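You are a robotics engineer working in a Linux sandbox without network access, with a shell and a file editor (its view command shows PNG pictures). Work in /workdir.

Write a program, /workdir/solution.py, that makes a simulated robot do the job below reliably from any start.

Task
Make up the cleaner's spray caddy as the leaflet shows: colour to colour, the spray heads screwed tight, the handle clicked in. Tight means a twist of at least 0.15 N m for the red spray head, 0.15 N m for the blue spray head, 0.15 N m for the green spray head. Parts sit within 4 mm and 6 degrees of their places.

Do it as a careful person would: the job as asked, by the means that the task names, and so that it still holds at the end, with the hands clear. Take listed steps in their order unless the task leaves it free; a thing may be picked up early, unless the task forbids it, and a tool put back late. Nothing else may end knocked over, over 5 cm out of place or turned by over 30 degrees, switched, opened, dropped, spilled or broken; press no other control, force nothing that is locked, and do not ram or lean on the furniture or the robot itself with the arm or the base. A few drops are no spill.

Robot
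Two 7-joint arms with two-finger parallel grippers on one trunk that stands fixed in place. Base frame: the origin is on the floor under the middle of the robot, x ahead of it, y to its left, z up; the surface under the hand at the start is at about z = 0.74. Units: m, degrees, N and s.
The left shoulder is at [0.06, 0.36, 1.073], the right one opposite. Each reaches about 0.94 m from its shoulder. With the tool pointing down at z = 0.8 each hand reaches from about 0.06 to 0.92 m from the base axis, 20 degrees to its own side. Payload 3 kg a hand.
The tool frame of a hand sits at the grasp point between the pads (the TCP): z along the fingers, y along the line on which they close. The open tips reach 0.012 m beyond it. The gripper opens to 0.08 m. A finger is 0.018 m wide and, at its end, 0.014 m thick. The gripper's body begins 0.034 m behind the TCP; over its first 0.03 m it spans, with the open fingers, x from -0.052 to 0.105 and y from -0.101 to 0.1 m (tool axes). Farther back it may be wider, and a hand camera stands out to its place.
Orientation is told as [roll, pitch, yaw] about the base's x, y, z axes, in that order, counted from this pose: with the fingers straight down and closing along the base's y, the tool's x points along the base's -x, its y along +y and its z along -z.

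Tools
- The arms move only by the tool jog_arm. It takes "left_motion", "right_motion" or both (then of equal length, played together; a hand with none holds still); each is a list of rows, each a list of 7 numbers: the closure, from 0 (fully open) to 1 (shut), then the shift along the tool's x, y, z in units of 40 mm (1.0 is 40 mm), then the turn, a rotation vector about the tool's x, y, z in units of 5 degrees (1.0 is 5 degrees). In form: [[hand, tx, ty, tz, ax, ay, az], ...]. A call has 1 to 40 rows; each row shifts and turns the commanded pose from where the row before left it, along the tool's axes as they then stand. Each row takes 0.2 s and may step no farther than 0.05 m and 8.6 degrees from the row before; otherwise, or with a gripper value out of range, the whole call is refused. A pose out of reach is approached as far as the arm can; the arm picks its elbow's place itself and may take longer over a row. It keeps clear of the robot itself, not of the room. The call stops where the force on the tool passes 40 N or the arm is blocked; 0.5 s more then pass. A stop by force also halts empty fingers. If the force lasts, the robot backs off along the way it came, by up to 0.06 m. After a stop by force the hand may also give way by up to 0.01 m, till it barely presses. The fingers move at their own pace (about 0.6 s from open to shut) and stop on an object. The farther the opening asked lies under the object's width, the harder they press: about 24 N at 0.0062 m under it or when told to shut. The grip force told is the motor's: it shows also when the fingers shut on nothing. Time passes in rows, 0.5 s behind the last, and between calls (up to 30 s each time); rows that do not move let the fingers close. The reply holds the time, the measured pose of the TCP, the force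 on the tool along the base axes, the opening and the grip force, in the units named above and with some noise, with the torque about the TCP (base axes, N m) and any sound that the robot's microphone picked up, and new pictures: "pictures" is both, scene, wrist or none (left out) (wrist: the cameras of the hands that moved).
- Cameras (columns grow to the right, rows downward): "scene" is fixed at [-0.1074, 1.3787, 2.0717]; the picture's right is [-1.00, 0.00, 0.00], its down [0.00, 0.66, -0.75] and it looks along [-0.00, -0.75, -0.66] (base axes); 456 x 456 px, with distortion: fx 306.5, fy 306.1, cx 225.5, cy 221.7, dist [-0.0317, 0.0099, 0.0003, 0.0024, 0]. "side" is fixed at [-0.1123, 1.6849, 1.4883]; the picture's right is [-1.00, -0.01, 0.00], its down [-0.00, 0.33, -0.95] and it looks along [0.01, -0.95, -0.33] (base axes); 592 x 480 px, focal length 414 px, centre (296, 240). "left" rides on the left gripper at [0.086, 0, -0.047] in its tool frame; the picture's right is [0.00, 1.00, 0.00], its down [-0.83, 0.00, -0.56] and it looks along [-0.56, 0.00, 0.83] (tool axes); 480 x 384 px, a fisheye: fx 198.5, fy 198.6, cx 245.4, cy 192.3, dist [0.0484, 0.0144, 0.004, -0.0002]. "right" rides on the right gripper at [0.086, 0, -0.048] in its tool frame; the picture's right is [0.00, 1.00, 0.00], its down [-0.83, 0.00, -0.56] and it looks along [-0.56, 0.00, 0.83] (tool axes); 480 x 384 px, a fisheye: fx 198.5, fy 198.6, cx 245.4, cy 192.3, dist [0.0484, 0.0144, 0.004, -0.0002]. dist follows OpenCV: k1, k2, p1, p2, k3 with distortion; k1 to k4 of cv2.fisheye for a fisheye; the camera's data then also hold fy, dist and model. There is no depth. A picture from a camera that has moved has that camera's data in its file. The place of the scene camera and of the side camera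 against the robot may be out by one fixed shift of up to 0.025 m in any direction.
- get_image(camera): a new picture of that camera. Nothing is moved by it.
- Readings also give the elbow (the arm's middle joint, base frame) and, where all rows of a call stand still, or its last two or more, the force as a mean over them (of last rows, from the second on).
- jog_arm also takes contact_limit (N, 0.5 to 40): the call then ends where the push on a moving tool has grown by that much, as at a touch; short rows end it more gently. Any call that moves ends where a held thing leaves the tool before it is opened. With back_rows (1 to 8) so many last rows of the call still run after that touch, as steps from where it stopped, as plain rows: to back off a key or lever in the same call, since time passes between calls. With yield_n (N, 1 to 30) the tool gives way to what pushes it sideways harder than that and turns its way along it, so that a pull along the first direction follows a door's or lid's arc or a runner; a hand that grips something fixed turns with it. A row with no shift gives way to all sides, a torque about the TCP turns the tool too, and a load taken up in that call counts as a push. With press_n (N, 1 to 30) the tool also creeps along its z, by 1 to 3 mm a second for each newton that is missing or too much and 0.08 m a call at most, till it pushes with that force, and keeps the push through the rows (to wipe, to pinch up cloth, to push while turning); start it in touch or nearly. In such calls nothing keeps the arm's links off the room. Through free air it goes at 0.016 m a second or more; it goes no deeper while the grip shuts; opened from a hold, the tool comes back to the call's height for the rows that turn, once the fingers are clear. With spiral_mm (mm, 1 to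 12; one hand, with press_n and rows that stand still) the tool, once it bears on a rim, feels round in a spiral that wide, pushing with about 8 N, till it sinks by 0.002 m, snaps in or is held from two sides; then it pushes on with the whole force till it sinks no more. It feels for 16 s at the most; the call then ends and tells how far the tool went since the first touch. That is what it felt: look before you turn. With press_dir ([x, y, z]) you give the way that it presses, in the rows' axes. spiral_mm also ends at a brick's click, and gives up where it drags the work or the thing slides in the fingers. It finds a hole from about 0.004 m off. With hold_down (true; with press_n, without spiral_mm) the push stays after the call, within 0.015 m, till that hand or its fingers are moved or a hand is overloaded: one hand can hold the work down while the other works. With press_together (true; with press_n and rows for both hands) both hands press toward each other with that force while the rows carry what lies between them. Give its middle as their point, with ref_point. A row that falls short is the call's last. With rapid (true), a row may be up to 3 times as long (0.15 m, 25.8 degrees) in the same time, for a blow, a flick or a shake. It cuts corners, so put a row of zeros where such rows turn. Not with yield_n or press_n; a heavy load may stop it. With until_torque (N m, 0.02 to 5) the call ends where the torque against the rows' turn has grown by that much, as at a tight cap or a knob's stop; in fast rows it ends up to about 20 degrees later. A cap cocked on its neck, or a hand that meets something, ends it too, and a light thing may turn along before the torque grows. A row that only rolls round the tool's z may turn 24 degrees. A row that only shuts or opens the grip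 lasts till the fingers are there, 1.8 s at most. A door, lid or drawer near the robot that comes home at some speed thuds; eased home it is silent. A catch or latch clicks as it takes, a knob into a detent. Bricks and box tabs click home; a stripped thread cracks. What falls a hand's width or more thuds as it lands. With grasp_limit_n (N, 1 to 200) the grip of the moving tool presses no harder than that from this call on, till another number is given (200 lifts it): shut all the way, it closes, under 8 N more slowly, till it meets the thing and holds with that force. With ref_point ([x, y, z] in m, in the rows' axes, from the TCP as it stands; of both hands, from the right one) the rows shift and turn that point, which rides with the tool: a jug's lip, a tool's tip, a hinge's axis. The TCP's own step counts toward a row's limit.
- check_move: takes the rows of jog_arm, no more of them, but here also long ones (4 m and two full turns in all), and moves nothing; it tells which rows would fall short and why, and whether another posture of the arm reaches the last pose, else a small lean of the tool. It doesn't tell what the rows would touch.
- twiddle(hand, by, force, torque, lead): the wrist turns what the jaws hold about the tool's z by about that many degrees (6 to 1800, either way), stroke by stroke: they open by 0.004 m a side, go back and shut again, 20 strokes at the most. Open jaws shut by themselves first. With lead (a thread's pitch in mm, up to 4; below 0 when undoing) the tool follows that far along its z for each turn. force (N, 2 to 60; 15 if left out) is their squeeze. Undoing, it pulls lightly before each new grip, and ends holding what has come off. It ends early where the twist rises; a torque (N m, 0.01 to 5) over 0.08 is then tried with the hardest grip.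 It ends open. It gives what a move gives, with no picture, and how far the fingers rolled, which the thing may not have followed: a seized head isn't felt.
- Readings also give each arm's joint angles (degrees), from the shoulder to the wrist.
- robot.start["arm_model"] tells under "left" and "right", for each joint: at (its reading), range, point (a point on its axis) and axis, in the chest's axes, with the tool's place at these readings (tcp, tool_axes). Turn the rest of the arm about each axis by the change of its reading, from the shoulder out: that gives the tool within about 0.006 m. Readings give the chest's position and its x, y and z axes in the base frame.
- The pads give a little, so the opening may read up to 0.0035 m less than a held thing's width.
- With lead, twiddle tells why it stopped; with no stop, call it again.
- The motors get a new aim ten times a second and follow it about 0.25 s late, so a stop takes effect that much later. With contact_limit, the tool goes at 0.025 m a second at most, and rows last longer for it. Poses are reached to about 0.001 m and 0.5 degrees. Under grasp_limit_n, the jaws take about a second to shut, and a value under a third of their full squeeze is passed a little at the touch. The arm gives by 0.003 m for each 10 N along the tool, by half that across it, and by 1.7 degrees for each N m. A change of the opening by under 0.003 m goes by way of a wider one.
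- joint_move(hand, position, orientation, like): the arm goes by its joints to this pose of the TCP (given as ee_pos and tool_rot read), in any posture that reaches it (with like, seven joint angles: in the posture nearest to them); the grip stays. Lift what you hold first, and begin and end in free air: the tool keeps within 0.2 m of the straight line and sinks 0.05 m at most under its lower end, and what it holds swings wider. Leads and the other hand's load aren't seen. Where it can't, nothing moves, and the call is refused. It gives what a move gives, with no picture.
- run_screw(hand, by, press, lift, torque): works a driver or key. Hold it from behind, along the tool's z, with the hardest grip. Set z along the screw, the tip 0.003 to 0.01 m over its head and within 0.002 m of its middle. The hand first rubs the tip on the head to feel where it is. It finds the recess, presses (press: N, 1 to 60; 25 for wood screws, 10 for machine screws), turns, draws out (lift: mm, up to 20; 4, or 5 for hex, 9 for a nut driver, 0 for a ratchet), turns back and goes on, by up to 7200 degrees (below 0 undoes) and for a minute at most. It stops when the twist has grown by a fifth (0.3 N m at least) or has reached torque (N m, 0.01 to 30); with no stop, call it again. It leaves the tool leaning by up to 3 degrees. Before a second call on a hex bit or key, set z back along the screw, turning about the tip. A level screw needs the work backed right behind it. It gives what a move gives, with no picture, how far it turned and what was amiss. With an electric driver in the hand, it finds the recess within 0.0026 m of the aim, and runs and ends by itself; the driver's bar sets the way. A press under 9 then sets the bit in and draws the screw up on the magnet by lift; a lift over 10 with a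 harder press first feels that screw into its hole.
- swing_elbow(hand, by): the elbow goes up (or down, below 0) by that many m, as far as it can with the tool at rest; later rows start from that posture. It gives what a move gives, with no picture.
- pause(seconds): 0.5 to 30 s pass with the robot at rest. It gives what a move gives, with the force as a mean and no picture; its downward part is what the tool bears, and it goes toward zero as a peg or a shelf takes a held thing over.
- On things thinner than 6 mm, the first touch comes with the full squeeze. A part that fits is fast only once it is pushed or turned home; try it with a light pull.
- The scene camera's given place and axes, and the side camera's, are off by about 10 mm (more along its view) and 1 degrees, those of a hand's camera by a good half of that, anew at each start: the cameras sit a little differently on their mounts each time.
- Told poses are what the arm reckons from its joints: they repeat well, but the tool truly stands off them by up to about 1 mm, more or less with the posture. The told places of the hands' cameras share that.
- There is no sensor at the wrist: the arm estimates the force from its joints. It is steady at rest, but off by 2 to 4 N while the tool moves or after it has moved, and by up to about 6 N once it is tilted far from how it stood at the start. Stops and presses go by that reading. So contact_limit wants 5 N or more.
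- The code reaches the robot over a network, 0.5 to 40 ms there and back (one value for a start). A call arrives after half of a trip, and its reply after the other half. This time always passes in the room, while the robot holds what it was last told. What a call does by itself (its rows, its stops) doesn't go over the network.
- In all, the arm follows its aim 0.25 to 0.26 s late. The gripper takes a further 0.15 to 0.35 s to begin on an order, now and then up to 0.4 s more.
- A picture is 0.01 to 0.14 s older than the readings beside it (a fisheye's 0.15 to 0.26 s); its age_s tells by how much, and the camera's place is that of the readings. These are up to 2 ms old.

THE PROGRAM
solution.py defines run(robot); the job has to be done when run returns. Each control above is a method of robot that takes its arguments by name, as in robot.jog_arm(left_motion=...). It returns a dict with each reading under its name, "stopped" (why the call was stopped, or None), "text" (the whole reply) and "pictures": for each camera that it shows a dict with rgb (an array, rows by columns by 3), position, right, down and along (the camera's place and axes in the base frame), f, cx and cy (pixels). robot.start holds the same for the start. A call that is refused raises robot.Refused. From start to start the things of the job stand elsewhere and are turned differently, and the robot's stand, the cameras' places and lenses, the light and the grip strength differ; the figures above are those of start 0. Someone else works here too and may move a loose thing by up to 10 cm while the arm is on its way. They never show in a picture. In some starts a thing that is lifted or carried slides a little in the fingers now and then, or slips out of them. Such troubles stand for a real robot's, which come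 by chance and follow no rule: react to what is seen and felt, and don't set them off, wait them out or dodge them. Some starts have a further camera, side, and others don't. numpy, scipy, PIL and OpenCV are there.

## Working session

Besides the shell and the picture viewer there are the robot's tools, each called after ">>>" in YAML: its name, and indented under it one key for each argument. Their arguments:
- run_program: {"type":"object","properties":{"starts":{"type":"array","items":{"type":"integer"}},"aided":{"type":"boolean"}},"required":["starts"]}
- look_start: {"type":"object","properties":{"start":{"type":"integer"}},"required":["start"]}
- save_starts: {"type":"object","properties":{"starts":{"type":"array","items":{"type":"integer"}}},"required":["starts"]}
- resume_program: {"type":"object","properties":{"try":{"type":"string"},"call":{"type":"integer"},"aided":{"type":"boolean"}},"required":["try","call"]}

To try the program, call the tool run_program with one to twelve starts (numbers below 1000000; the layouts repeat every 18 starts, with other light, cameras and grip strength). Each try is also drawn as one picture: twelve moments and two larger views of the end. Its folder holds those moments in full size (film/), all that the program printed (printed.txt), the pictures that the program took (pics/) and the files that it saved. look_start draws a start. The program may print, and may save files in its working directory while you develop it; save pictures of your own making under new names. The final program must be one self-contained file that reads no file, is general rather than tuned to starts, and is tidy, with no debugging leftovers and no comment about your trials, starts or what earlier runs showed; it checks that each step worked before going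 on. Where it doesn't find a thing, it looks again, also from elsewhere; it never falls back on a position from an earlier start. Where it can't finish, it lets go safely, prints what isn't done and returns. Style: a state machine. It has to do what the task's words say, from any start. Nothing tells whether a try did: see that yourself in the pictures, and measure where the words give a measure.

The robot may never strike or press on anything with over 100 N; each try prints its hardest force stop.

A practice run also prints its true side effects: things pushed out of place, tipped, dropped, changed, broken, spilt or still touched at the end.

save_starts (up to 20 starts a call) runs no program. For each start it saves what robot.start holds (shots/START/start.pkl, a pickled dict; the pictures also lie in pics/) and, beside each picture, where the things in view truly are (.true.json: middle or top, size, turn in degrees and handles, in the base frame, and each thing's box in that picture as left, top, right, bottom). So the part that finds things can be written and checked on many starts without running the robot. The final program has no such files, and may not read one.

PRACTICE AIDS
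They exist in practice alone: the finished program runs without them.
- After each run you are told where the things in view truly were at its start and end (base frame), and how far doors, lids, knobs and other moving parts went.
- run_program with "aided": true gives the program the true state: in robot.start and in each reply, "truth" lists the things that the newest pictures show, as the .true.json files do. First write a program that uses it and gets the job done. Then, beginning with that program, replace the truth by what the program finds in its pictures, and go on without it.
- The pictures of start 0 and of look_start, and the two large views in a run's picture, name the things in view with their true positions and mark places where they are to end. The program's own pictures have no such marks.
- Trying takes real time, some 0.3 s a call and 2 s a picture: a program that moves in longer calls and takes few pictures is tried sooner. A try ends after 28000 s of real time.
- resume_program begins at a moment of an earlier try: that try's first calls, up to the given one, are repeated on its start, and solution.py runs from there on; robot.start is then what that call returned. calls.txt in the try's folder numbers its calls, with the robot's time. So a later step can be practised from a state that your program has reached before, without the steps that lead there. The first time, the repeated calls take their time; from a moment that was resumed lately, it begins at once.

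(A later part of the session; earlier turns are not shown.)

```bash
cd /workdir/dev; cat src/60_kit.py; cat hooks.py; cat build.py; cat x1.py; cat ed.py
```

```text
# ----------------------------------------------------------------------------------- the kit

THREAD_PITCH, THREAD_TURN = 3 * MM, 736  # a spray head turns so many degrees till it is tight
NOZZLE_AHEAD = -90  # in the caddy's frame

BOTTLE_GRASPS = [
    *grasps((0, 0, 103), X, 52, [0]),
    *grasps((0, 0, 99), X, 52, [15, 30, 45], short=7),
    *lying_grasps([(0, 0, z) for z in (30, 60, 90)], X, 52, 26, ups=[Y])]
REFILL_GRASPS = [
    *grasps((0, 0, 117), X, 11, [0]),
    *grasps((0, 0, 114), X, 11, [15, 30, 45], short=6.2),
    *lying_grasps([(0, 0, 78)], X, 17, 10.5, ups=[Y]),
    *lying_grasps([(0, 0, 113)], X, 11, 13.5, ups=[Y], pitches=[0], cost=2),
    *lying_grasps([(0, 0, 20), (0, 0, 45)], X, 6, 5.5, ups=[Y], pitches=[0, 20], cost=5)]
HEAD_GRASPS = [
    *grasps((0, 0, 49), Y, 24, [0, 15, 30, 40], sides=[1]),
    *grasps((0, 0, 49), Y, 24, [0, 15, 30, 40], sides=[-1], cost=1.5),
    # by the body, where there is little room
    *(grasp for x, skew in itertools.product((-10, 12, 32), (0, -20, 20, -35, 35))
      for grasp in grasps((x, 0, 50), Y, 24, [0, 20, 35, 45, 52], cost=1 + abs(skew) / 10,
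                          play=16 + 0.6 * abs(skew), skew=skew, fits=False)),
    *grasps((-10, 0, 47), Y, 24, [70, 90, 110], cost=1, fits=False),
    # from end to end, which can stand a lying head up
    *grasps((14, 0, 47), X, 74, [0, 30, 48, 67, 82, 97], short=8, fits=False),
    *grasps((14, 0, 47), X, 74, [15, 38, 43, 112, 120, 128, 136], short=8, cost=0.5, fits=False),
    # by the collar, or from top to bottom, as it lies
    *(grasp for angle in (-10, 0, 10)
      for grasp in grasps((0, 0, 4), carry(turn(angle * Z), X), 33, [97, 112, 120, 128, 136],
                          short=5, cost=1.5, play=9, fits=False)),
    *grasps((0, 0, 8), Y, 33, [90, 120, 150, 180], cost=1.5, play=10, fits=False),
    *lying_grasps([(0, 0, 29)], Z, 58, 14, cost=2, fits=False)]
HANDLE_GRASPS = [
    *(grasp for x in (-45, 45) for grasp in grasps((x, 0, 136), Y, 17.5, [0, 15, 30])),
    *(grasp for x in (-55, 55) for grasp in grasps((x, 0, 90), X, 14, [45], short=14)),
    *grasps((0, 0, 136), Y, 17.5, [0, 30], cost=2, fits=False),
    *lying_grasps(box((-55, 55), [0], (30, 65, 100)), X, 14, 8),
    *lying_grasps(box((-28, 0, 28), [0], [134]), Z, 20, 9)]
SQUEEGEE_GRASPS = [
    *(grasp for x in (-42, -25, 0, 25, 42)
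      for grasp in grasps((x, 0, 97), Y, 8.5, [0, 8, 15, 30], short=5, cost=abs(x) / 60)),
    *(grasp for x in (-42, -15, 15, 42)
      for grasp in grasps((x, 0, 100), Y, 8.5, [0, 15], short=6, cost=3, slide=18)),
    *grasps((0, 0, 62), X, 22, [45], short=17),
    *lying_grasps(box([0], [0], (15, 35, 55, 76)), X, 22, 5.6),
    *lying_grasps(box((-40, -24, 24, 40), [0], [100.5]), Z, 23, 5, pitches=[0], cost=3)]
BRUSH_GRASPS = [
    *grasps((0, 0, 121), X, 25, [0, 15, 30]),
    *grasps((0, 0, 70), X, 16, [45], short=12),
    *lying_grasps(box([0], [0], (20, 45, 72)), X, 16, 8.5, ups=[Y]),
    *lying_grasps([(0, 0, 119)], X, 25, 13, ups=[Y], pitches=[0, 20], cost=3)]
CADDY_GRASPS = grasps((-55, -41, 30), X, 55, [0, 15]) + grasps((55, -41, 30), X, 55, [0, 15])
SCREWING_GRASPS = grasps((0, 0, 49), Y, 24, [0])


class Part(Thing):
    """A thing that goes into the caddy.

    `site` is its pose in the caddy's frame when it has been let down by `depth` into its hole,
    `travel` how much farther its `fastening` takes it, and `onto` the parts that it goes into.
    """

    def __init__(self, name, shape, holds, site, depth, onto=(), fastening=None, travel=0, yaw=0):
        super().__init__(name, shape)
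        itself = Obstacles([self.at(np.eye(4))])
        self.grasps = [grasp for grasp in holds
                       if itself.gap(hand_solids(round(grasp.opening / MM)), grasp.taking) > MM]
        self.onto, self.fastening = onto, fastening
        self.site = shift(np.multiply(site, MM)) @ turn(yaw * Z)
        self.depth, self.travel = depth * MM, travel * MM
        self.placed = self.fastened = False
        self.turned = 0.0

    @property
    def done(self):
        return self.placed and (self.fastened or not self.fastening)


def kit():
    """The parts in the leaflet's order."""
    bottles, refills, heads = [], [], []
    for colour, pocket in POCKETS.items():
        bottles.append(Part(f"{colour} bottle", bottle_shape(colour), BOTTLE_GRASPS, (*pocket, 6), 36))
        refills.append(Part(f"{colour} refill", refill_shape(colour), REFILL_GRASPS, (*pocket, 39), 100,
                            onto=[bottles[-1]]))
        heads.append(Part(f"{colour} spray head", head_shape(colour), HEAD_GRASPS, (*pocket, 131), 24,
                          onto=[bottles[-1], refills[-1]], fastening="thread", travel=6,
                          yaw=NOZZLE_AHEAD + THREAD_TURN))
    return bottles + refills + heads + [
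        Part("handle", HANDLE, HANDLE_GRASPS, (*HANDLE_SITE, 12), 30, fastening="catch"),
        Part("squeegee", SQUEEGEE, SQUEEGEE_GRASPS, (*SQUEEGEE_SITE, 6), 36),
        Part("brush", BRUSH, BRUSH_GRASPS, (*BRUSH_SITE, 6), 36)]


class Bench:
    """What is known of the things on the table."""

    def __init__(self):
        self.caddy, self.parts = Thing("caddy", CADDY), kit()
        self.leaflets, self.clutter = [], np.zeros((0, 3))

    def known(self, *but):
        return [thing for thing in [self.caddy, *self.parts] if thing.pose is not None and thing not in but]

    def obstacles(self, *but):
        wall = min((leaflet.pose[0, 3] for leaflet in self.leaflets), default=np.inf) + LEAFLET_TO_WALL
        return Obstacles(self.known(*but) + self.leaflets, self.clutter, wall)

    def move_caddy(self, pose):
        for part in self.parts:
            if part.placed:
                part.pose = pose @ inverse(self.caddy.pose) @ part.pose
        self.caddy.pose = pose

    def place_of(self, part):
        """Where a part goes: its site, centred on the parts that it goes into."""
        place = self.caddy.pose @ part.site
        if part.onto:
            place[:2, 3] = np.mean([carry(base.pose, base.shape.height * Z) for base in part.onto], axis=0)[:2]
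        return place

    def misfit(self, part):
        """How far a part is to the side of and above its final place, and how far it leans."""
        place = self.caddy.pose @ raised(part.site, -part.travel)
        x, y, z = carry(inverse(place) @ part.pose, part.shape.height / 2 * Z)
        return np.hypot(x, y), z - part.shape.height / 2, part.lean

    def sits(self, part):
        aside, above, lean = self.misfit(part)
        return aside < 3.5 * MM and lean < 5 and -4 * MM < above < 3.5 * MM + part.travel * (not part.fastened)

    def track(self, thing, views, freedom, needed=0.45):
        """Fit a thing near where it is thought to be. Returns its pose, or None if it is not there."""
        others, best = self.known(thing), None
        for reaches in ((4, 3, 2, 2), (10, 7, 5, 3, 2, 2)):
            trial = thing.at(thing.pose)
            share = fit(trial, views, freedom, others, reaches)
            if share > needed and not has_gone(trial, views, others):
                best, needed = trial.pose, share + 0.05
        return best

    def track_caddy(self, views):
        pose = self.track(self.caddy, views, [10, 10, 0.7, 0, 0, 10], needed=0.54)
        if pose is not None:
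            self.move_caddy(pose)
        return pose is not None

    def find_caddy(self, views):
        if not self.track_caddy(views):
            score, pose = search(self.caddy, views, [part for part in self.known(self.caddy) if not part.placed])
            if pose is not None:
                self.move_caddy(pose)
            if not self.track_caddy(views):
                raise Trouble("the caddy is not to be seen")

    def confirm(self, part, views):
        """See whether a part sits in its place, and note that."""
        pose = self.track(part, views, [3, 3, 6, 3, 3, 5])
        if pose is not None:
            part.pose = pose
        part.placed = pose is not None and self.sits(part)
        part.fastened &= part.placed
        return part.placed

    def review(self, views):
        """Check the parts that are thought to be in, as far as they still show."""
        covered = [part.onto[-1] for part in self.parts if part.placed and part.fastening == "thread"]
        for part in self.known(self.caddy, *covered):
            if part.placed or self.misfit(part)[0] < 0.01:
                self.confirm(part, views)

    def find_parts(self, views):
        """Find all loose parts, and map what else stands on the table."""
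        hints = {part: part.pose for part in self.parts if not part.placed}
        for part in hints:
            part.pose = None
        for needed in (SURE_MATCH, GOOD_MATCH):
            for part, hint in hints.items():
                if part.pose is None:
                    score, pose = search(part, views, self.known(), hint)
                    part.pose = pose if score > needed else None
        self.leaflets = leaflets(views, self.known())
        self.clutter = low_clutter(views, self.known() + self.leaflets)
        for part in hints:
            if part.pose is None:
                raise Trouble(f"the {part.name} is not to be seen")
            part.placed = self.sits(part)

    def strain(self, caddy_pose, arms):
        """By how much the caddy at a pose stands too far off for the work that is left."""
        excess = [-np.inf]
        for part in self.parts:
            if not part.done:
                site = (caddy_pose @ part.site)[:3, 3]
                source = part.middle if part.shape.rack else site  # what cannot stand cannot change hands
                arm = min(arms, key=lambda arm: np.linalg.norm(source - arm.shoulder))
                excess.append(np.linalg.norm((site - arm.shoulder)[:2]) - (0.775 if part.shape.period else 0.82))
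        return max(excess)


def plan_pull(bench, arms):
    """The shortest free pull that brings the caddy within reach, or None."""
    caddy = bench.caddy
    around = bench.obstacles(caddy, *(part for part in bench.parts if part.placed))
    for_hand = bench.obstacles(caddy)
    gap = around.gap(CADDY.solids, caddy.pose)
    pulls = lattice(np.arange(-0.3, 0.01, 0.01), np.arange(-0.2, 0.21, 0.02), [0]).reshape(-1, 3)

    def drawback(pull):
        return max(bench.strain(shift(pull) @ caddy.pose, arms), -0.03) + 0.1 * np.linalg.norm(pull)

    worthwhile = drawback(0 * Z) - 0.015
    for pull in sorted((pull for pull in pulls if drawback(pull) < worthwhile), key=drawback):
        end = shift(pull) @ caddy.pose
        way = np.linspace(0 * pull, pull, 9)
        if any(around.gap(CADDY.solids, shift(step) @ caddy.pose) < min(0.015, gap - MM + 0.1 * np.linalg.norm(step))
               for step in way):
            continue
        plans = [Plan(max(for_hand.effort(arm, shift(step) @ caddy.pose @ grasp.tool, grasp.opening, 0)
                          for step in way), arm, grasp, caddy.pose, end, False)
                 for arm in arms for grasp in CADDY_GRASPS]
        best = min(plans, key=lambda plan: plan.cost)
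        if best.cost < np.inf:
            return best
    return None



# ---- dev hooks
_NAME={'handle':'black carrying handle','squeegee':'small yellow squeegee','brush':'keyboard brush','caddy':'spray caddy'}
_tn=lambda n: _NAME.get(n,n.replace('bottle','label bottle'))
_CAP=4.9; _DEV=[]; _SNAP={}; _print=print
def print(*a):
    t=' '.join(map(str,a)); _DEV.append('  > '+t)
    if not t.startswith('The ') or 'made up' in t: _print(t)
def dlog(*a): _DEV.append(' '.join(str(np.round(x,1)) if isinstance(x,np.ndarray) else f'{x:.3f}' if isinstance(x,float) else str(x) for x in a))
def snapshot(job):
    b=job.bench; P=b.parts; gi=lambda t,g:(t.grasps if t in P else CADDY_GRASPS)
    def gd(g): return dict(vars(g))
    pl=job.plan
    return dict(arms=[dict(mount=a.mount,told_mount=a.told_mount,bias=a.bias,aim=a.aim,closure=a.closure,refused=list(a.refused),load=a.load and (a.load.thing.name,gd(a.load.grasp),a.load.grip,a.load.origin)) for a in job.arms],
      arm=job.arms.index(job.arm),caddy=b.caddy.pose,parts=[{k:v for k,v in vars(p).items() if k in('pose','placed','fastened','turned','sure')} for p in P],leaflets=[l.pose for l in b.leaflets],clutter=b.clutter,
      part=job.part and P.index(job.part),plan=pl and (pl.cost,job.arms.index(pl.arm),gd(pl.grasp),pl.start,pl.end,pl.final),calibrated=job.calibrated,rd={k:v for k,v in job.arm.readings.items() if k not in('pictures','truth')})
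def restore(job,s):
    b=job.bench; P=b.parts; b.caddy.pose=s['caddy']; b.clutter=s['clutter']; b.leaflets=[Thing('leaflet',LEAFLET,l) for l in s['leaflets']]
    def G(d): g=Grasp.__new__(Grasp); vars(g).update(d); return g
    for p,d in zip(P,s['parts']): vars(p).update(d)
    for a,d in zip(job.arms,s['arms']):
        vars(a).update(d); l=d['load']
        if l: a.load=Load([t for t in [b.caddy,*P] if t.name==l[0]][0],G(l[1]),l[2],l[3])
    job.arm=job.arms[s['arm']]; job.part=None if s['part'] is None else P[s['part']]; pl=s['plan']; job.plan=pl and Plan(pl[0],job.arms[pl[1]],G(pl[2]),*pl[3:]); job.calibrated=s['calibrated']
def _err(R,t):
    u=R.truth.get(_tn(t.name))
    if not u or t.pose is None: return ''
    return f"{t.name} err {np.round((t.middle-u['centre'])/MM,1)} tilt {t.lean:.1f}/{u['tilt']} yaw {heading(t.pose[:3,0]):.1f}/{wrap(u['yaw']-90*('head' in t.name)):.1f} foot {u['foot_top_z'][0]}"
def hook(job,R):
    def wrap_state(n,f):
        def g():
            _SNAP[len(R.log)-1,n]=snapshot(job); t0=_time.process_time()
            if n=='survey' and job.troubles[job.part]>_CAP: raise Exception('dev cap')
            if n!='choose': dlog(f'[{len(R.log)-1} {R.clock}s] {n.upper()}',job.part and job.part.name)
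            try: return f()
            except Trouble as e: dlog(f'  !! [{len(R.log)-1}]',e); raise
            finally:
                if n=='pick' and job.plan: pl=job.plan; dlog('  plan',pl.arm.side,f'cost {pl.cost:.1f} w {pl.grasp.width/MM:.0f} skew {pl.grasp.skew} lean {angle_between((pl.start@pl.grasp.tool)[:3,2],-Z):.0f} final {pl.final} opening {job.arm.opening}')
                if n in('survey','inspect'):
                    for t in job.bench.known():
                        if _err(R,t): dlog('  ',_err(R,t))
                elif n!='choose' and job.part and _err(R,job.part): dlog('  ',_err(R,job.part))
        return g
    for s in State:
        n=s.name.lower()
        if n!='end': setattr(job,n,wrap_state(n,getattr(job,n)))
    wg=job.watch_grip
    def watch(view,*a):
        g=job.arm.load.grip; r=wg(view,*a); d=job.arm.load.grip@inverse(g); dlog(f'  grip [{len(R.log)-1}]',d[:3,3]/MM,rotation_of(d),_err(R,job.arm.load.thing)); return r
    job.watch_grip=watch
    for a in job.arms:
        def push(offset,force,*r,_p=a.push,_a=a,**k):
            p0=_a.pose; res=_p(offset,force,*r,**k); dlog(f'  push [{len(R.log)-1}] {np.linalg.norm(offset)/MM:.1f} went {apart(p0,_a.pose)[0]/MM:.1f} hit {res} z {_a.pose[2,3]:.4f} F',_a.reading('ft_force')); return res
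        a.push=push
def run(robot):
    R=Recorder(robot); t0=_time.time(); first=State.SURVEY
    if _RESUME: R.start={**_RESUME[1]['rd'],**R.start,'pictures':{c:dict(position=0*X,right=X,down=Y,along=Z) for c in('left','right')}}
    job=Job(R)
    if _RESUME: restore(job,_RESUME[1]); first=State[_RESUME[0].upper()]
    hook(job,R)
    try: _MAIN(job,R) if '_MAIN' in globals() else job.run(first)
    except Exception: print(_tb.format_exc()[-(9 if 'dev cap' in _tb.format_exc() else 500):]); dlog(_tb.format_exc())
    for i,(n,k,r) in enumerate(R.log):
        if r.get('heard'): dlog('heard',i,r.get('heard'))
    dlog('calls',len(R.log),'clock',R.clock,'real',round(_time.time()-t0))
    R.save(); open('dev.txt','w').write('\n'.join(_DEV)+'\n'); _pk.dump(_SNAP,open('snap.pkl','wb'))
"""build.py final | dev [RUNDIR CALL STATE] [-x extra.py]"""
import sys,glob,pickle,base64,zlib
a=sys.argv[1:]; extra=''
if '-x' in a: i=a.index('-x'); extra=open(a[i+1]).read(); a=a[:i]
src='\n\n\n'.join(open(f).read().strip('\n') for f in sorted(glob.glob('/workdir/dev/src/*.py')))+'\n'
if a[0]=='dev':
    src+=open('/workdir/dev/rec.py').read()+open('/workdir/dev/hooks.py').read()
    if len(a)>1:
        s=pickle.load(open(f'/workdir/runs/{a[1]}/snap.pkl','rb'))[int(a[2]),a[3]]
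        src+=f"\nimport base64 as _b,zlib as _z\n_RESUME=_pk.loads(_z.decompress(_b.b64decode({base64.b64encode(zlib.compress(pickle.dumps((a[3],s))))!r})))\n"
    else: src+='\n_RESUME=None\n'
    src+=extra
compile(src,'s','exec'); open('/workdir/solution.py','w').write(src)

def _MAIN(job,R):
    b=job.bench; job.survey(); rng=np.random.default_rng(int(abs(R.start['left_ee_pos'][0]+b.caddy.pose[0,3])*1e6)); P=b.parts; drops=[]; b.place_of=lambda p: b.caddy.pose@p.site
    for k in [*rng.permutation(3)[:2],*(6+rng.permutation(3)[:2]),11,10,9,*(3+rng.permutation(3)[:2])]:
        job.part=part=P[k]
        try:
            st=job.pick(); arm=job.arm; way=b.obstacles(part).route(arm,arm.drawn_in(job.tool_for(raised(job.plan.end,.12 if k<9 else .19))))
            n=2+int(rng.uniform(0,1)**2*len(way)*.7)
            if n: arm.follow(way[:n])
            arm.release()
        except Trouble as e: dlog('x',e); job.arm.load=None
        drops.append((k,part.middle)); part.pose=None
        try: job.arm.move(job.arm.drawn_in(raised(job.arm.aim,max(.01,.98-job.arm.aim[2,3]))))
        except Trouble as e: dlog('x',e)
    job.part=None
    try: job.survey()
    except Trouble as e: dlog('x',e)
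    marks={}
    for k,p in drops:
        c=np.array(R.truth[_tn(P[k].name)]['centre'])
        try: job.use(job.arms[int(c[1]<0)]); a=len(R.log); job.look_around(c); marks[k]=(a,len(R.log),p)
        except Trouble as e: dlog('x',e)
    _pk.dump(marks,open('marks.pkl','wb'))
def rep(f,*pairs):
    f='/workdir/dev/src/'+[n for n in __import__('os').listdir('/workdir/dev/src') if n.startswith(str(f))][0]; s=open(f).read()
    for a,b in zip(pairs[::2],pairs[1::2]):
        assert s.count(a)==1,(s.count(a),a); s=s.replace(a,b)
    open(f,'w').write(s)
def cut(f,a,b,new):
    f='/workdir/dev/src/'+[n for n in __import__('os').listdir('/workdir/dev/src') if n.startswith(str(f))][0]; s=open(f).read()
    assert s.count(a)==1,(s.count(a),a); i=s.index(a); j=s.index(b,i+1) if b else len(s); open(f,'w').write(s[:i]+new+s[j:])
```

```bash
cd /workdir/dev; cat src/20_vision.py
```

```text
# ------------------------------------------------------------------------------------ vision

FAINT = ("pale", None)  # paints that hardly stand out from the table
DARK = ("black", "dark")
GAMMA = 2.2
FIELD_OF_VIEW = 1.1  # radians from the camera's axis


def ramp(value, low, high):
    return np.clip((value - low) / (high - low), 0, 1)


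def likeness(paint, colours):
    """How much colours look like a paint, from 0 to 1. The table's colour is (1, 1, 1)."""
    red, green, blue = np.moveaxis(np.log(np.maximum(colours, 0) + 0.06), -1, 0)
    light = colours.max(axis=-1)
    if paint == "red":
        return ramp(red - green + 0.6 * (blue - green) * (blue < green), 0.2, 0.45)
    if paint == "green":
        return ramp(np.minimum(green - red, 2 * (green - blue)), 0.1, 0.32)
    if paint == "blue":
        return ramp(np.minimum(blue - red, 2 * (blue - green)), 0.33, 0.6)
    if paint == "yellow":
        return ramp(green - blue - np.abs(red - green), 0.35, 0.65) * ramp(light, 0.35, 0.55)
    if paint == "brown":
        return ramp(red - blue, 0.2, 0.85) * ramp(np.abs(red - green - 0.42), 0.32, 0.12)
    plain = ramp(np.abs(red - green), 0.3, 0.15)
    if paint == "grey":
        return plain * ramp(light, 0.95, 0.8) * ramp(np.abs(blue - red - 0.22), 0.19, 0.11)
    plain *= ramp(np.abs(blue - red), 0.5, 0.3)
    if paint in ("black", "dark"):
        return plain * ramp(light, 0.55, 0.38)
    return plain * ramp(light, 0.35, 0.55)


class Thing:
    """A shape at a pose, which is None while the thing has not been found."""

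    def __init__(self, name, shape, pose=None):
        self.name, self.shape, self.pose = name, shape, pose

    def at(self, pose):
        return Thing(self.name, self.shape, pose)

    @property
    def middle(self):
        return carry(self.pose, self.shape.middle)

    @property
    def lean(self):
        return angle_between(self.pose[:3, 2], Z)

    @property
    def shows_from(self):
        """The height below which a rack may hide the thing."""
        return TABLE + self.shape.rack if self.shape.rack and self.lean < 20 else 0.0

    def distance(self, points):
        return self.shape.distance(carry(inverse(self.pose), points))

    def depths(self, pieces, eye, points):
        """Like `depths`, for some of this thing's pieces."""
        found = np.full(len(points), np.inf)
        middle = self.middle - eye
        near = middle @ middle - (unit(points - eye) @ middle) ** 2 < self.shape.radius ** 2
        if pieces and near.any():
            found[near] = depths(pieces, self.pose, eye, points[near])
        return found


def depths(pieces, pose, eye, points):
    """Where the lines of sight to points meet the pieces at this pose: 0 at the eye, 1 at the point."""
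    rays = (points - eye) @ pose[:3, :3]
    origin = carry(inverse(pose), eye)
    return np.min([piece.hit(origin, rays) for piece in pieces], axis=0)


class View:
    """A picture of a hand's fisheye camera, with the hand as it stood.

    Its colours count from that of the table, as it shows between the known `things`.
    """

    def __init__(self, picture, arm, things):
        self.arm, self.reckoned = arm, arm.reckoned
        self.focal = np.array([picture["f"], picture["fy"]])
        self.centre = np.array([picture["cx"], picture["cy"]]) - 0.5
        self.lens = np.r_[picture["dist"][::-1], 1]
        rgb = np.asarray(picture["rgb"], np.float32)
        self.size = np.array(rgb.shape[1::-1])
        self.hand = hand_solids(round(arm.opening / MM))
        self.mask_hand()
        seen = rgb[self.unexplained(things)][::7]
        low, high = np.percentile(seen.min(axis=1), (60, 90))
        white = np.median(seen[(seen.min(axis=1) >= low) & (seen.min(axis=1) <= high)], axis=0)
        self.colours = rgb / np.maximum(white, 1)

    def mask_hand(self):
        """Mark the pixels that the gripper's body leaves free, and those that the fingers do too."""
        self.field = np.zeros(self.size[::-1], np.uint8)
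        radius = self.focal[0] * FIELD_OF_VIEW * np.polyval(self.lens, FIELD_OF_VIEW ** 2)
        cv2.circle(self.field, self.centre.astype(int), int(radius), 1, -1)
        cv2.rectangle(self.field, (0, 0), self.size - 1, 0, 5)
        self.field[self.silhouette(self.hand[4:5], self.tool, 3)] = 0
        self.open_field = (self.field > 0) & ~self.silhouette(self.hand[:4], self.tool, 3)

    @property
    def tool(self):
        return self.arm.bias @ self.reckoned

    @property
    def camera(self):
        return self.tool @ self.arm.mount

    @property
    def eye(self):
        return self.camera[:3, 3]

    def project(self, points):
        local = carry(inverse(self.camera), points)
        radius = np.sqrt(local[..., 0] ** 2 + local[..., 1] ** 2) + 1e-12
        angle = np.minimum(np.arctan2(radius, local[..., 2]), 1.6)
        scale = angle * np.polyval(self.lens, angle ** 2) / radius
        return self.centre + self.focal * local[..., :2] * scale[..., None]

    def silhouette(self, solids, pose, margin):
        mask = np.zeros(self.size[::-1], np.uint8)
        for solid in solids:
            points = carry(pose, solid.outline(carry(inverse(pose), self.eye))[0])
            if len(points) > 2:
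                pixels = self.project(points)
                around = pixels - self.project(points.mean(axis=0))
                cv2.fillPoly(mask, [pixels[np.argsort(heading(around.T))].round().astype(np.int32)], 1)
        return cv2.dilate(mask, None, iterations=margin) > 0

    def unexplained(self, things):
        """The pixels that show neither the hand nor one of the things."""
        pixels = self.open_field.copy()
        for thing in things:
            pixels &= ~self.silhouette(thing.shape.solids, thing.pose, 2)
        return pixels if pixels.sum() > 1000 else self.open_field

    def read(self, image, pixels):
        """An image's values at the nearest pixels."""
        columns, rows = ((pixels[..., i] + 0.5).clip(0, self.size[i] - 1).astype(int) for i in (0, 1))
        return image[..., rows, columns]

    def sample(self, pixels):
        """Colours between the pixels."""
        if not pixels.size:
            return np.zeros((*pixels.shape[:-1], 3))
        grid = pixels.reshape(len(pixels), -1, 2).astype(np.float32)
        colours = cv2.remap(self.colours, grid, None, cv2.INTER_CUBIC, borderMode=cv2.BORDER_REPLICATE)
        return colours.reshape(*pixels.shape[:-1], 3)

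    def sees(self, points, others=(), depth=0.99):
        seen = self.read(self.field, self.project(points)) > 0
        seen[seen] = depths(self.hand[:4], self.tool, self.eye, points[seen]) > depth
        for other in others:
            seen[seen] = other.depths(other.shape.solids, self.eye, points[seen]) > depth
        return seen

    def stands_out(self, paint, points, others):
        """Which points have nothing behind them that looks like the paint."""
        alike = DARK if paint in DARK else (paint,)
        free = np.isinf(depths(self.hand[:2], self.tool, self.eye, points)) | (paint not in DARK)
        for other in others:
            pieces = [piece for piece in other.shape.pieces if piece.paint in alike]
            free &= np.isinf(other.depths(pieces, self.eye, points))
        return free

    def outlines(self, thing, others):
        """For each piece of a thing: its paint, its outline where in sight, and the way out.

        A top face that is seen at a glancing angle mirrors the light and shows no paint.
        """
        shape, axes = thing.shape, thing.pose[:3, :3]
        eye = carry(inverse(thing.pose), self.eye)
        for piece in shape.traced:
            points, outward, faces = piece.outline(eye)
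            free = np.ones(len(points), bool)
            for solid in shape.solids:
                if solid is piece:
                    continue
                if solid.paint == piece.paint and solid in shape.traced:
                    free &= np.isinf(solid.hit(eye, points + MM * outward - eye))
                free &= solid.hit(eye, points - eye) > 0.99
            glare = ((faces @ axes[2] > 0.6) & ((faces * unit(eye - points)).sum(axis=1) < 0.52))[free]
            points, outward = carry(thing.pose, points[free]), outward[free] @ axes.T
            seen = self.sees(points, others) & (points[:, 2] > thing.shows_from)
            if piece in shape.solids and piece.paint not in FAINT and seen.any():
                seen &= self.stands_out(piece.paint, points + 1.5 * MM * outward, others)
            elif piece.paint == "dark":  # a hole is dark only while it is empty
                seen &= self.sees(points - 3 * MM * outward, others, 1.1)
            for paint, some in ((piece.paint, seen & ~glare), (None, seen & glare)):
                if some.any():
                    yield paint, points[some], outward[some]

    def edges(self, paint, points, outward, reach):
        """Look for a paint's edge within `reach` pixels of outline points.

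        Returns how far out it lies (pixels), how plain it is (0 to 1), by how many pixels the
        outline goes out for each m that its point moves, and how much the point counts: a short
        side of the outline tells nearly as much as a long one.
        """
        pixels = self.project(points)
        slopes = (self.project(points[:, None] + 1e-5 * np.eye(3)) - pixels[:, None]) / 1e-5
        along = np.einsum("ni,nij->nj", np.cross(points - self.eye, outward), slopes)
        normal = unit(along[:, ::-1] * (1, -1))
        steps = np.arange(-reach - 2, reach + 3)
        line = pixels[:, None] + steps[:, None] * normal[:, None]
        outer, inner = (self.sample(line + side * normal[:, None]).clip(0) for side in (0.8, -0.8))
        strength = np.linalg.norm(outer ** GAMMA - inner ** GAMMA, axis=-1)
        before, here, after = strength[:, 1:-3], strength[:, 2:-2], strength[:, 3:-1]
        change = (outer - inner)[:, 2:-2]
        contrast = np.linalg.norm(change, axis=-1)
        if paint == "dark":
            fitting = ramp(change.mean(axis=-1), 0.01, 0.08)
        elif paint == "black":
            fitting = ramp(change.mean(axis=-1), 0.01, 0.12) * likeness(paint, 0.7 * inner[:, 1:-3])
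        elif paint == "grey":
            fitting = ramp(likeness(paint, inner[:, 1:-3]), 0, 0.5) * ramp(contrast, 0.03, 0.2)
        elif paint in FAINT:
            fitting = 0.5 * ramp(contrast, 0.04, 0.2)
        else:
            inside = likeness(paint, self.sample(line))
            fitting = ramp(inside[:, :-4] - inside[:, 4:], 0.05, 0.6) * ramp(contrast, 0.02, 0.2)
        merit = (here >= before) * (here > after) * fitting
        rank = merit * np.sqrt(contrast) * np.exp(-0.5 * (steps[2:-2] / reach) ** 2)
        best = np.arange(len(points)), rank.argmax(axis=1)
        bend = np.minimum((before - 2 * here + after)[best], -1e-6)
        offset = best[1] - reach + np.clip(0.5 * (before - after)[best] / bend, -0.5, 0.5)
        length = 1 / ramp(cdist(pixels, pixels), 1.5, 0).sum(axis=1)
        worth = 8 * length / (4 + ramp(normal @ normal.T, 0.7, 0.95) @ length)
        return offset, merit[best], np.einsum("nij,nj->ni", slopes, normal), worth

    def measure(self, thing, others, reach):
        """All outline points of a thing with what `edges` finds for them; None if out of sight."""
        found = [(points, np.full(len(points), paint not in FAINT), *self.edges(paint, points, outward, reach))
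                 for paint, points, outward in self.outlines(thing, others)]
        return [np.concatenate(column) for column in zip(*found)] or None


def twist(amounts):
    return shift(amounts[:3] * MM) @ turn(amounts[3:])


def twist_slopes(frame, points, slopes):
    """Slopes against a point's motion, as slopes against a twist (mm, degrees) of a frame."""
    moments = np.cross(points - frame[:3, 3], slopes)
    return np.c_[slopes @ frame[:3, :3] * MM, np.radians(moments @ frame[:3, :3])]


ARM_ERROR = np.array([0.4, 0.4, 0.4, 0.1, 0.1, 0.1])
MOUNT_ERROR, BIAS_ERROR = [0.1, 0.1, 0.1, 0.6, 0.6, 0.6], [1, 1, 1]


def fit(thing, views, freedom, others=(), reaches=(6, 4, 3, 2, 2), frame=None, arms=(), faint=0.0):
    """Move a thing till its outline lies on the edges in the views. Returns the share that does.

    `freedom` tells how far it may shift (mm) along and turn about the axes of `frame` (unless
    given: the base's axes at its middle). Mount and bias of `arms` are fitted along with it.
    `faint` is how much the faint parts of the outline count in the share.
    """
    frame = shift(thing.middle) if frame is None else frame
    start = inverse(frame) @ thing.pose
    settings = [(arm.mount, arm.bias) for arm in arms]
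    stiffness = np.diag(np.r_[freedom, (MOUNT_ERROR + BIAS_ERROR) * len(arms)].clip(1e-3) ** -2.0)
    amounts = np.zeros(len(stiffness))
    share = 0.0
    for reach in reaches:
        systems, marks = [], []
        for view in views:
            measured = view.measure(thing, others, reach)
            if measured:
                points, bold, offset, merit, slopes, worth = measured
                hand = twist_slopes(view.tool, points, slopes)
                matrix = np.hstack([twist_slopes(frame, points, slopes)]
                                   + [-np.c_[hand, slopes * MM] * (arm is view.arm) for arm in arms])
                slack = hand * ARM_ERROR * (len(views) > 1)
                leeway = np.maximum(1.2, 0.8 * MM * np.linalg.norm(slopes, axis=1))
                systems.append((matrix, slack, offset, merit * worth * (1.2 / leeway) ** 2, np.zeros(6)))
                marks.append((bold.clip(faint) * worth, merit > 0.15, leeway))
        if not systems:
            return 0.0
        step = np.zeros(len(amounts))
        for scale in (0.6 * reach, 0.35 * reach, 0.25 * reach):
            normal, pull = stiffness.copy(), -stiffness @ amounts
            for matrix, slack, offset, merit, error in systems:
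                rest = offset - matrix @ step
                weight = merit / (1 + ((rest - slack @ error) / scale) ** 2) ** 2
                give = np.linalg.solve(np.eye(6) + slack.T * weight @ slack, slack.T * weight)
                error[:] = give @ rest
                weighted = matrix.T * weight - matrix.T * weight @ slack @ give
                normal += weighted @ matrix
                pull += weighted @ offset
            step = np.linalg.solve(normal, pull)
        amounts += step
        thing.pose = frame @ twist(amounts[:6]) @ start
        for arm, (mount, bias), change in zip(arms, settings, amounts[6:].reshape(-1, 9)):
            arm.adjust(twist(change[:6]) @ mount, shift(change[6:] * MM) @ bias)
        worth, plain, leeway = map(np.concatenate, zip(*marks))
        miss = np.concatenate([offset - matrix @ step - slack @ error
                               for matrix, slack, offset, _, error in systems])
        share = worth @ (plain * ramp(np.abs(miss) / leeway, 1.5, 0.6)) / (worth.sum() + 3)
    return share
```

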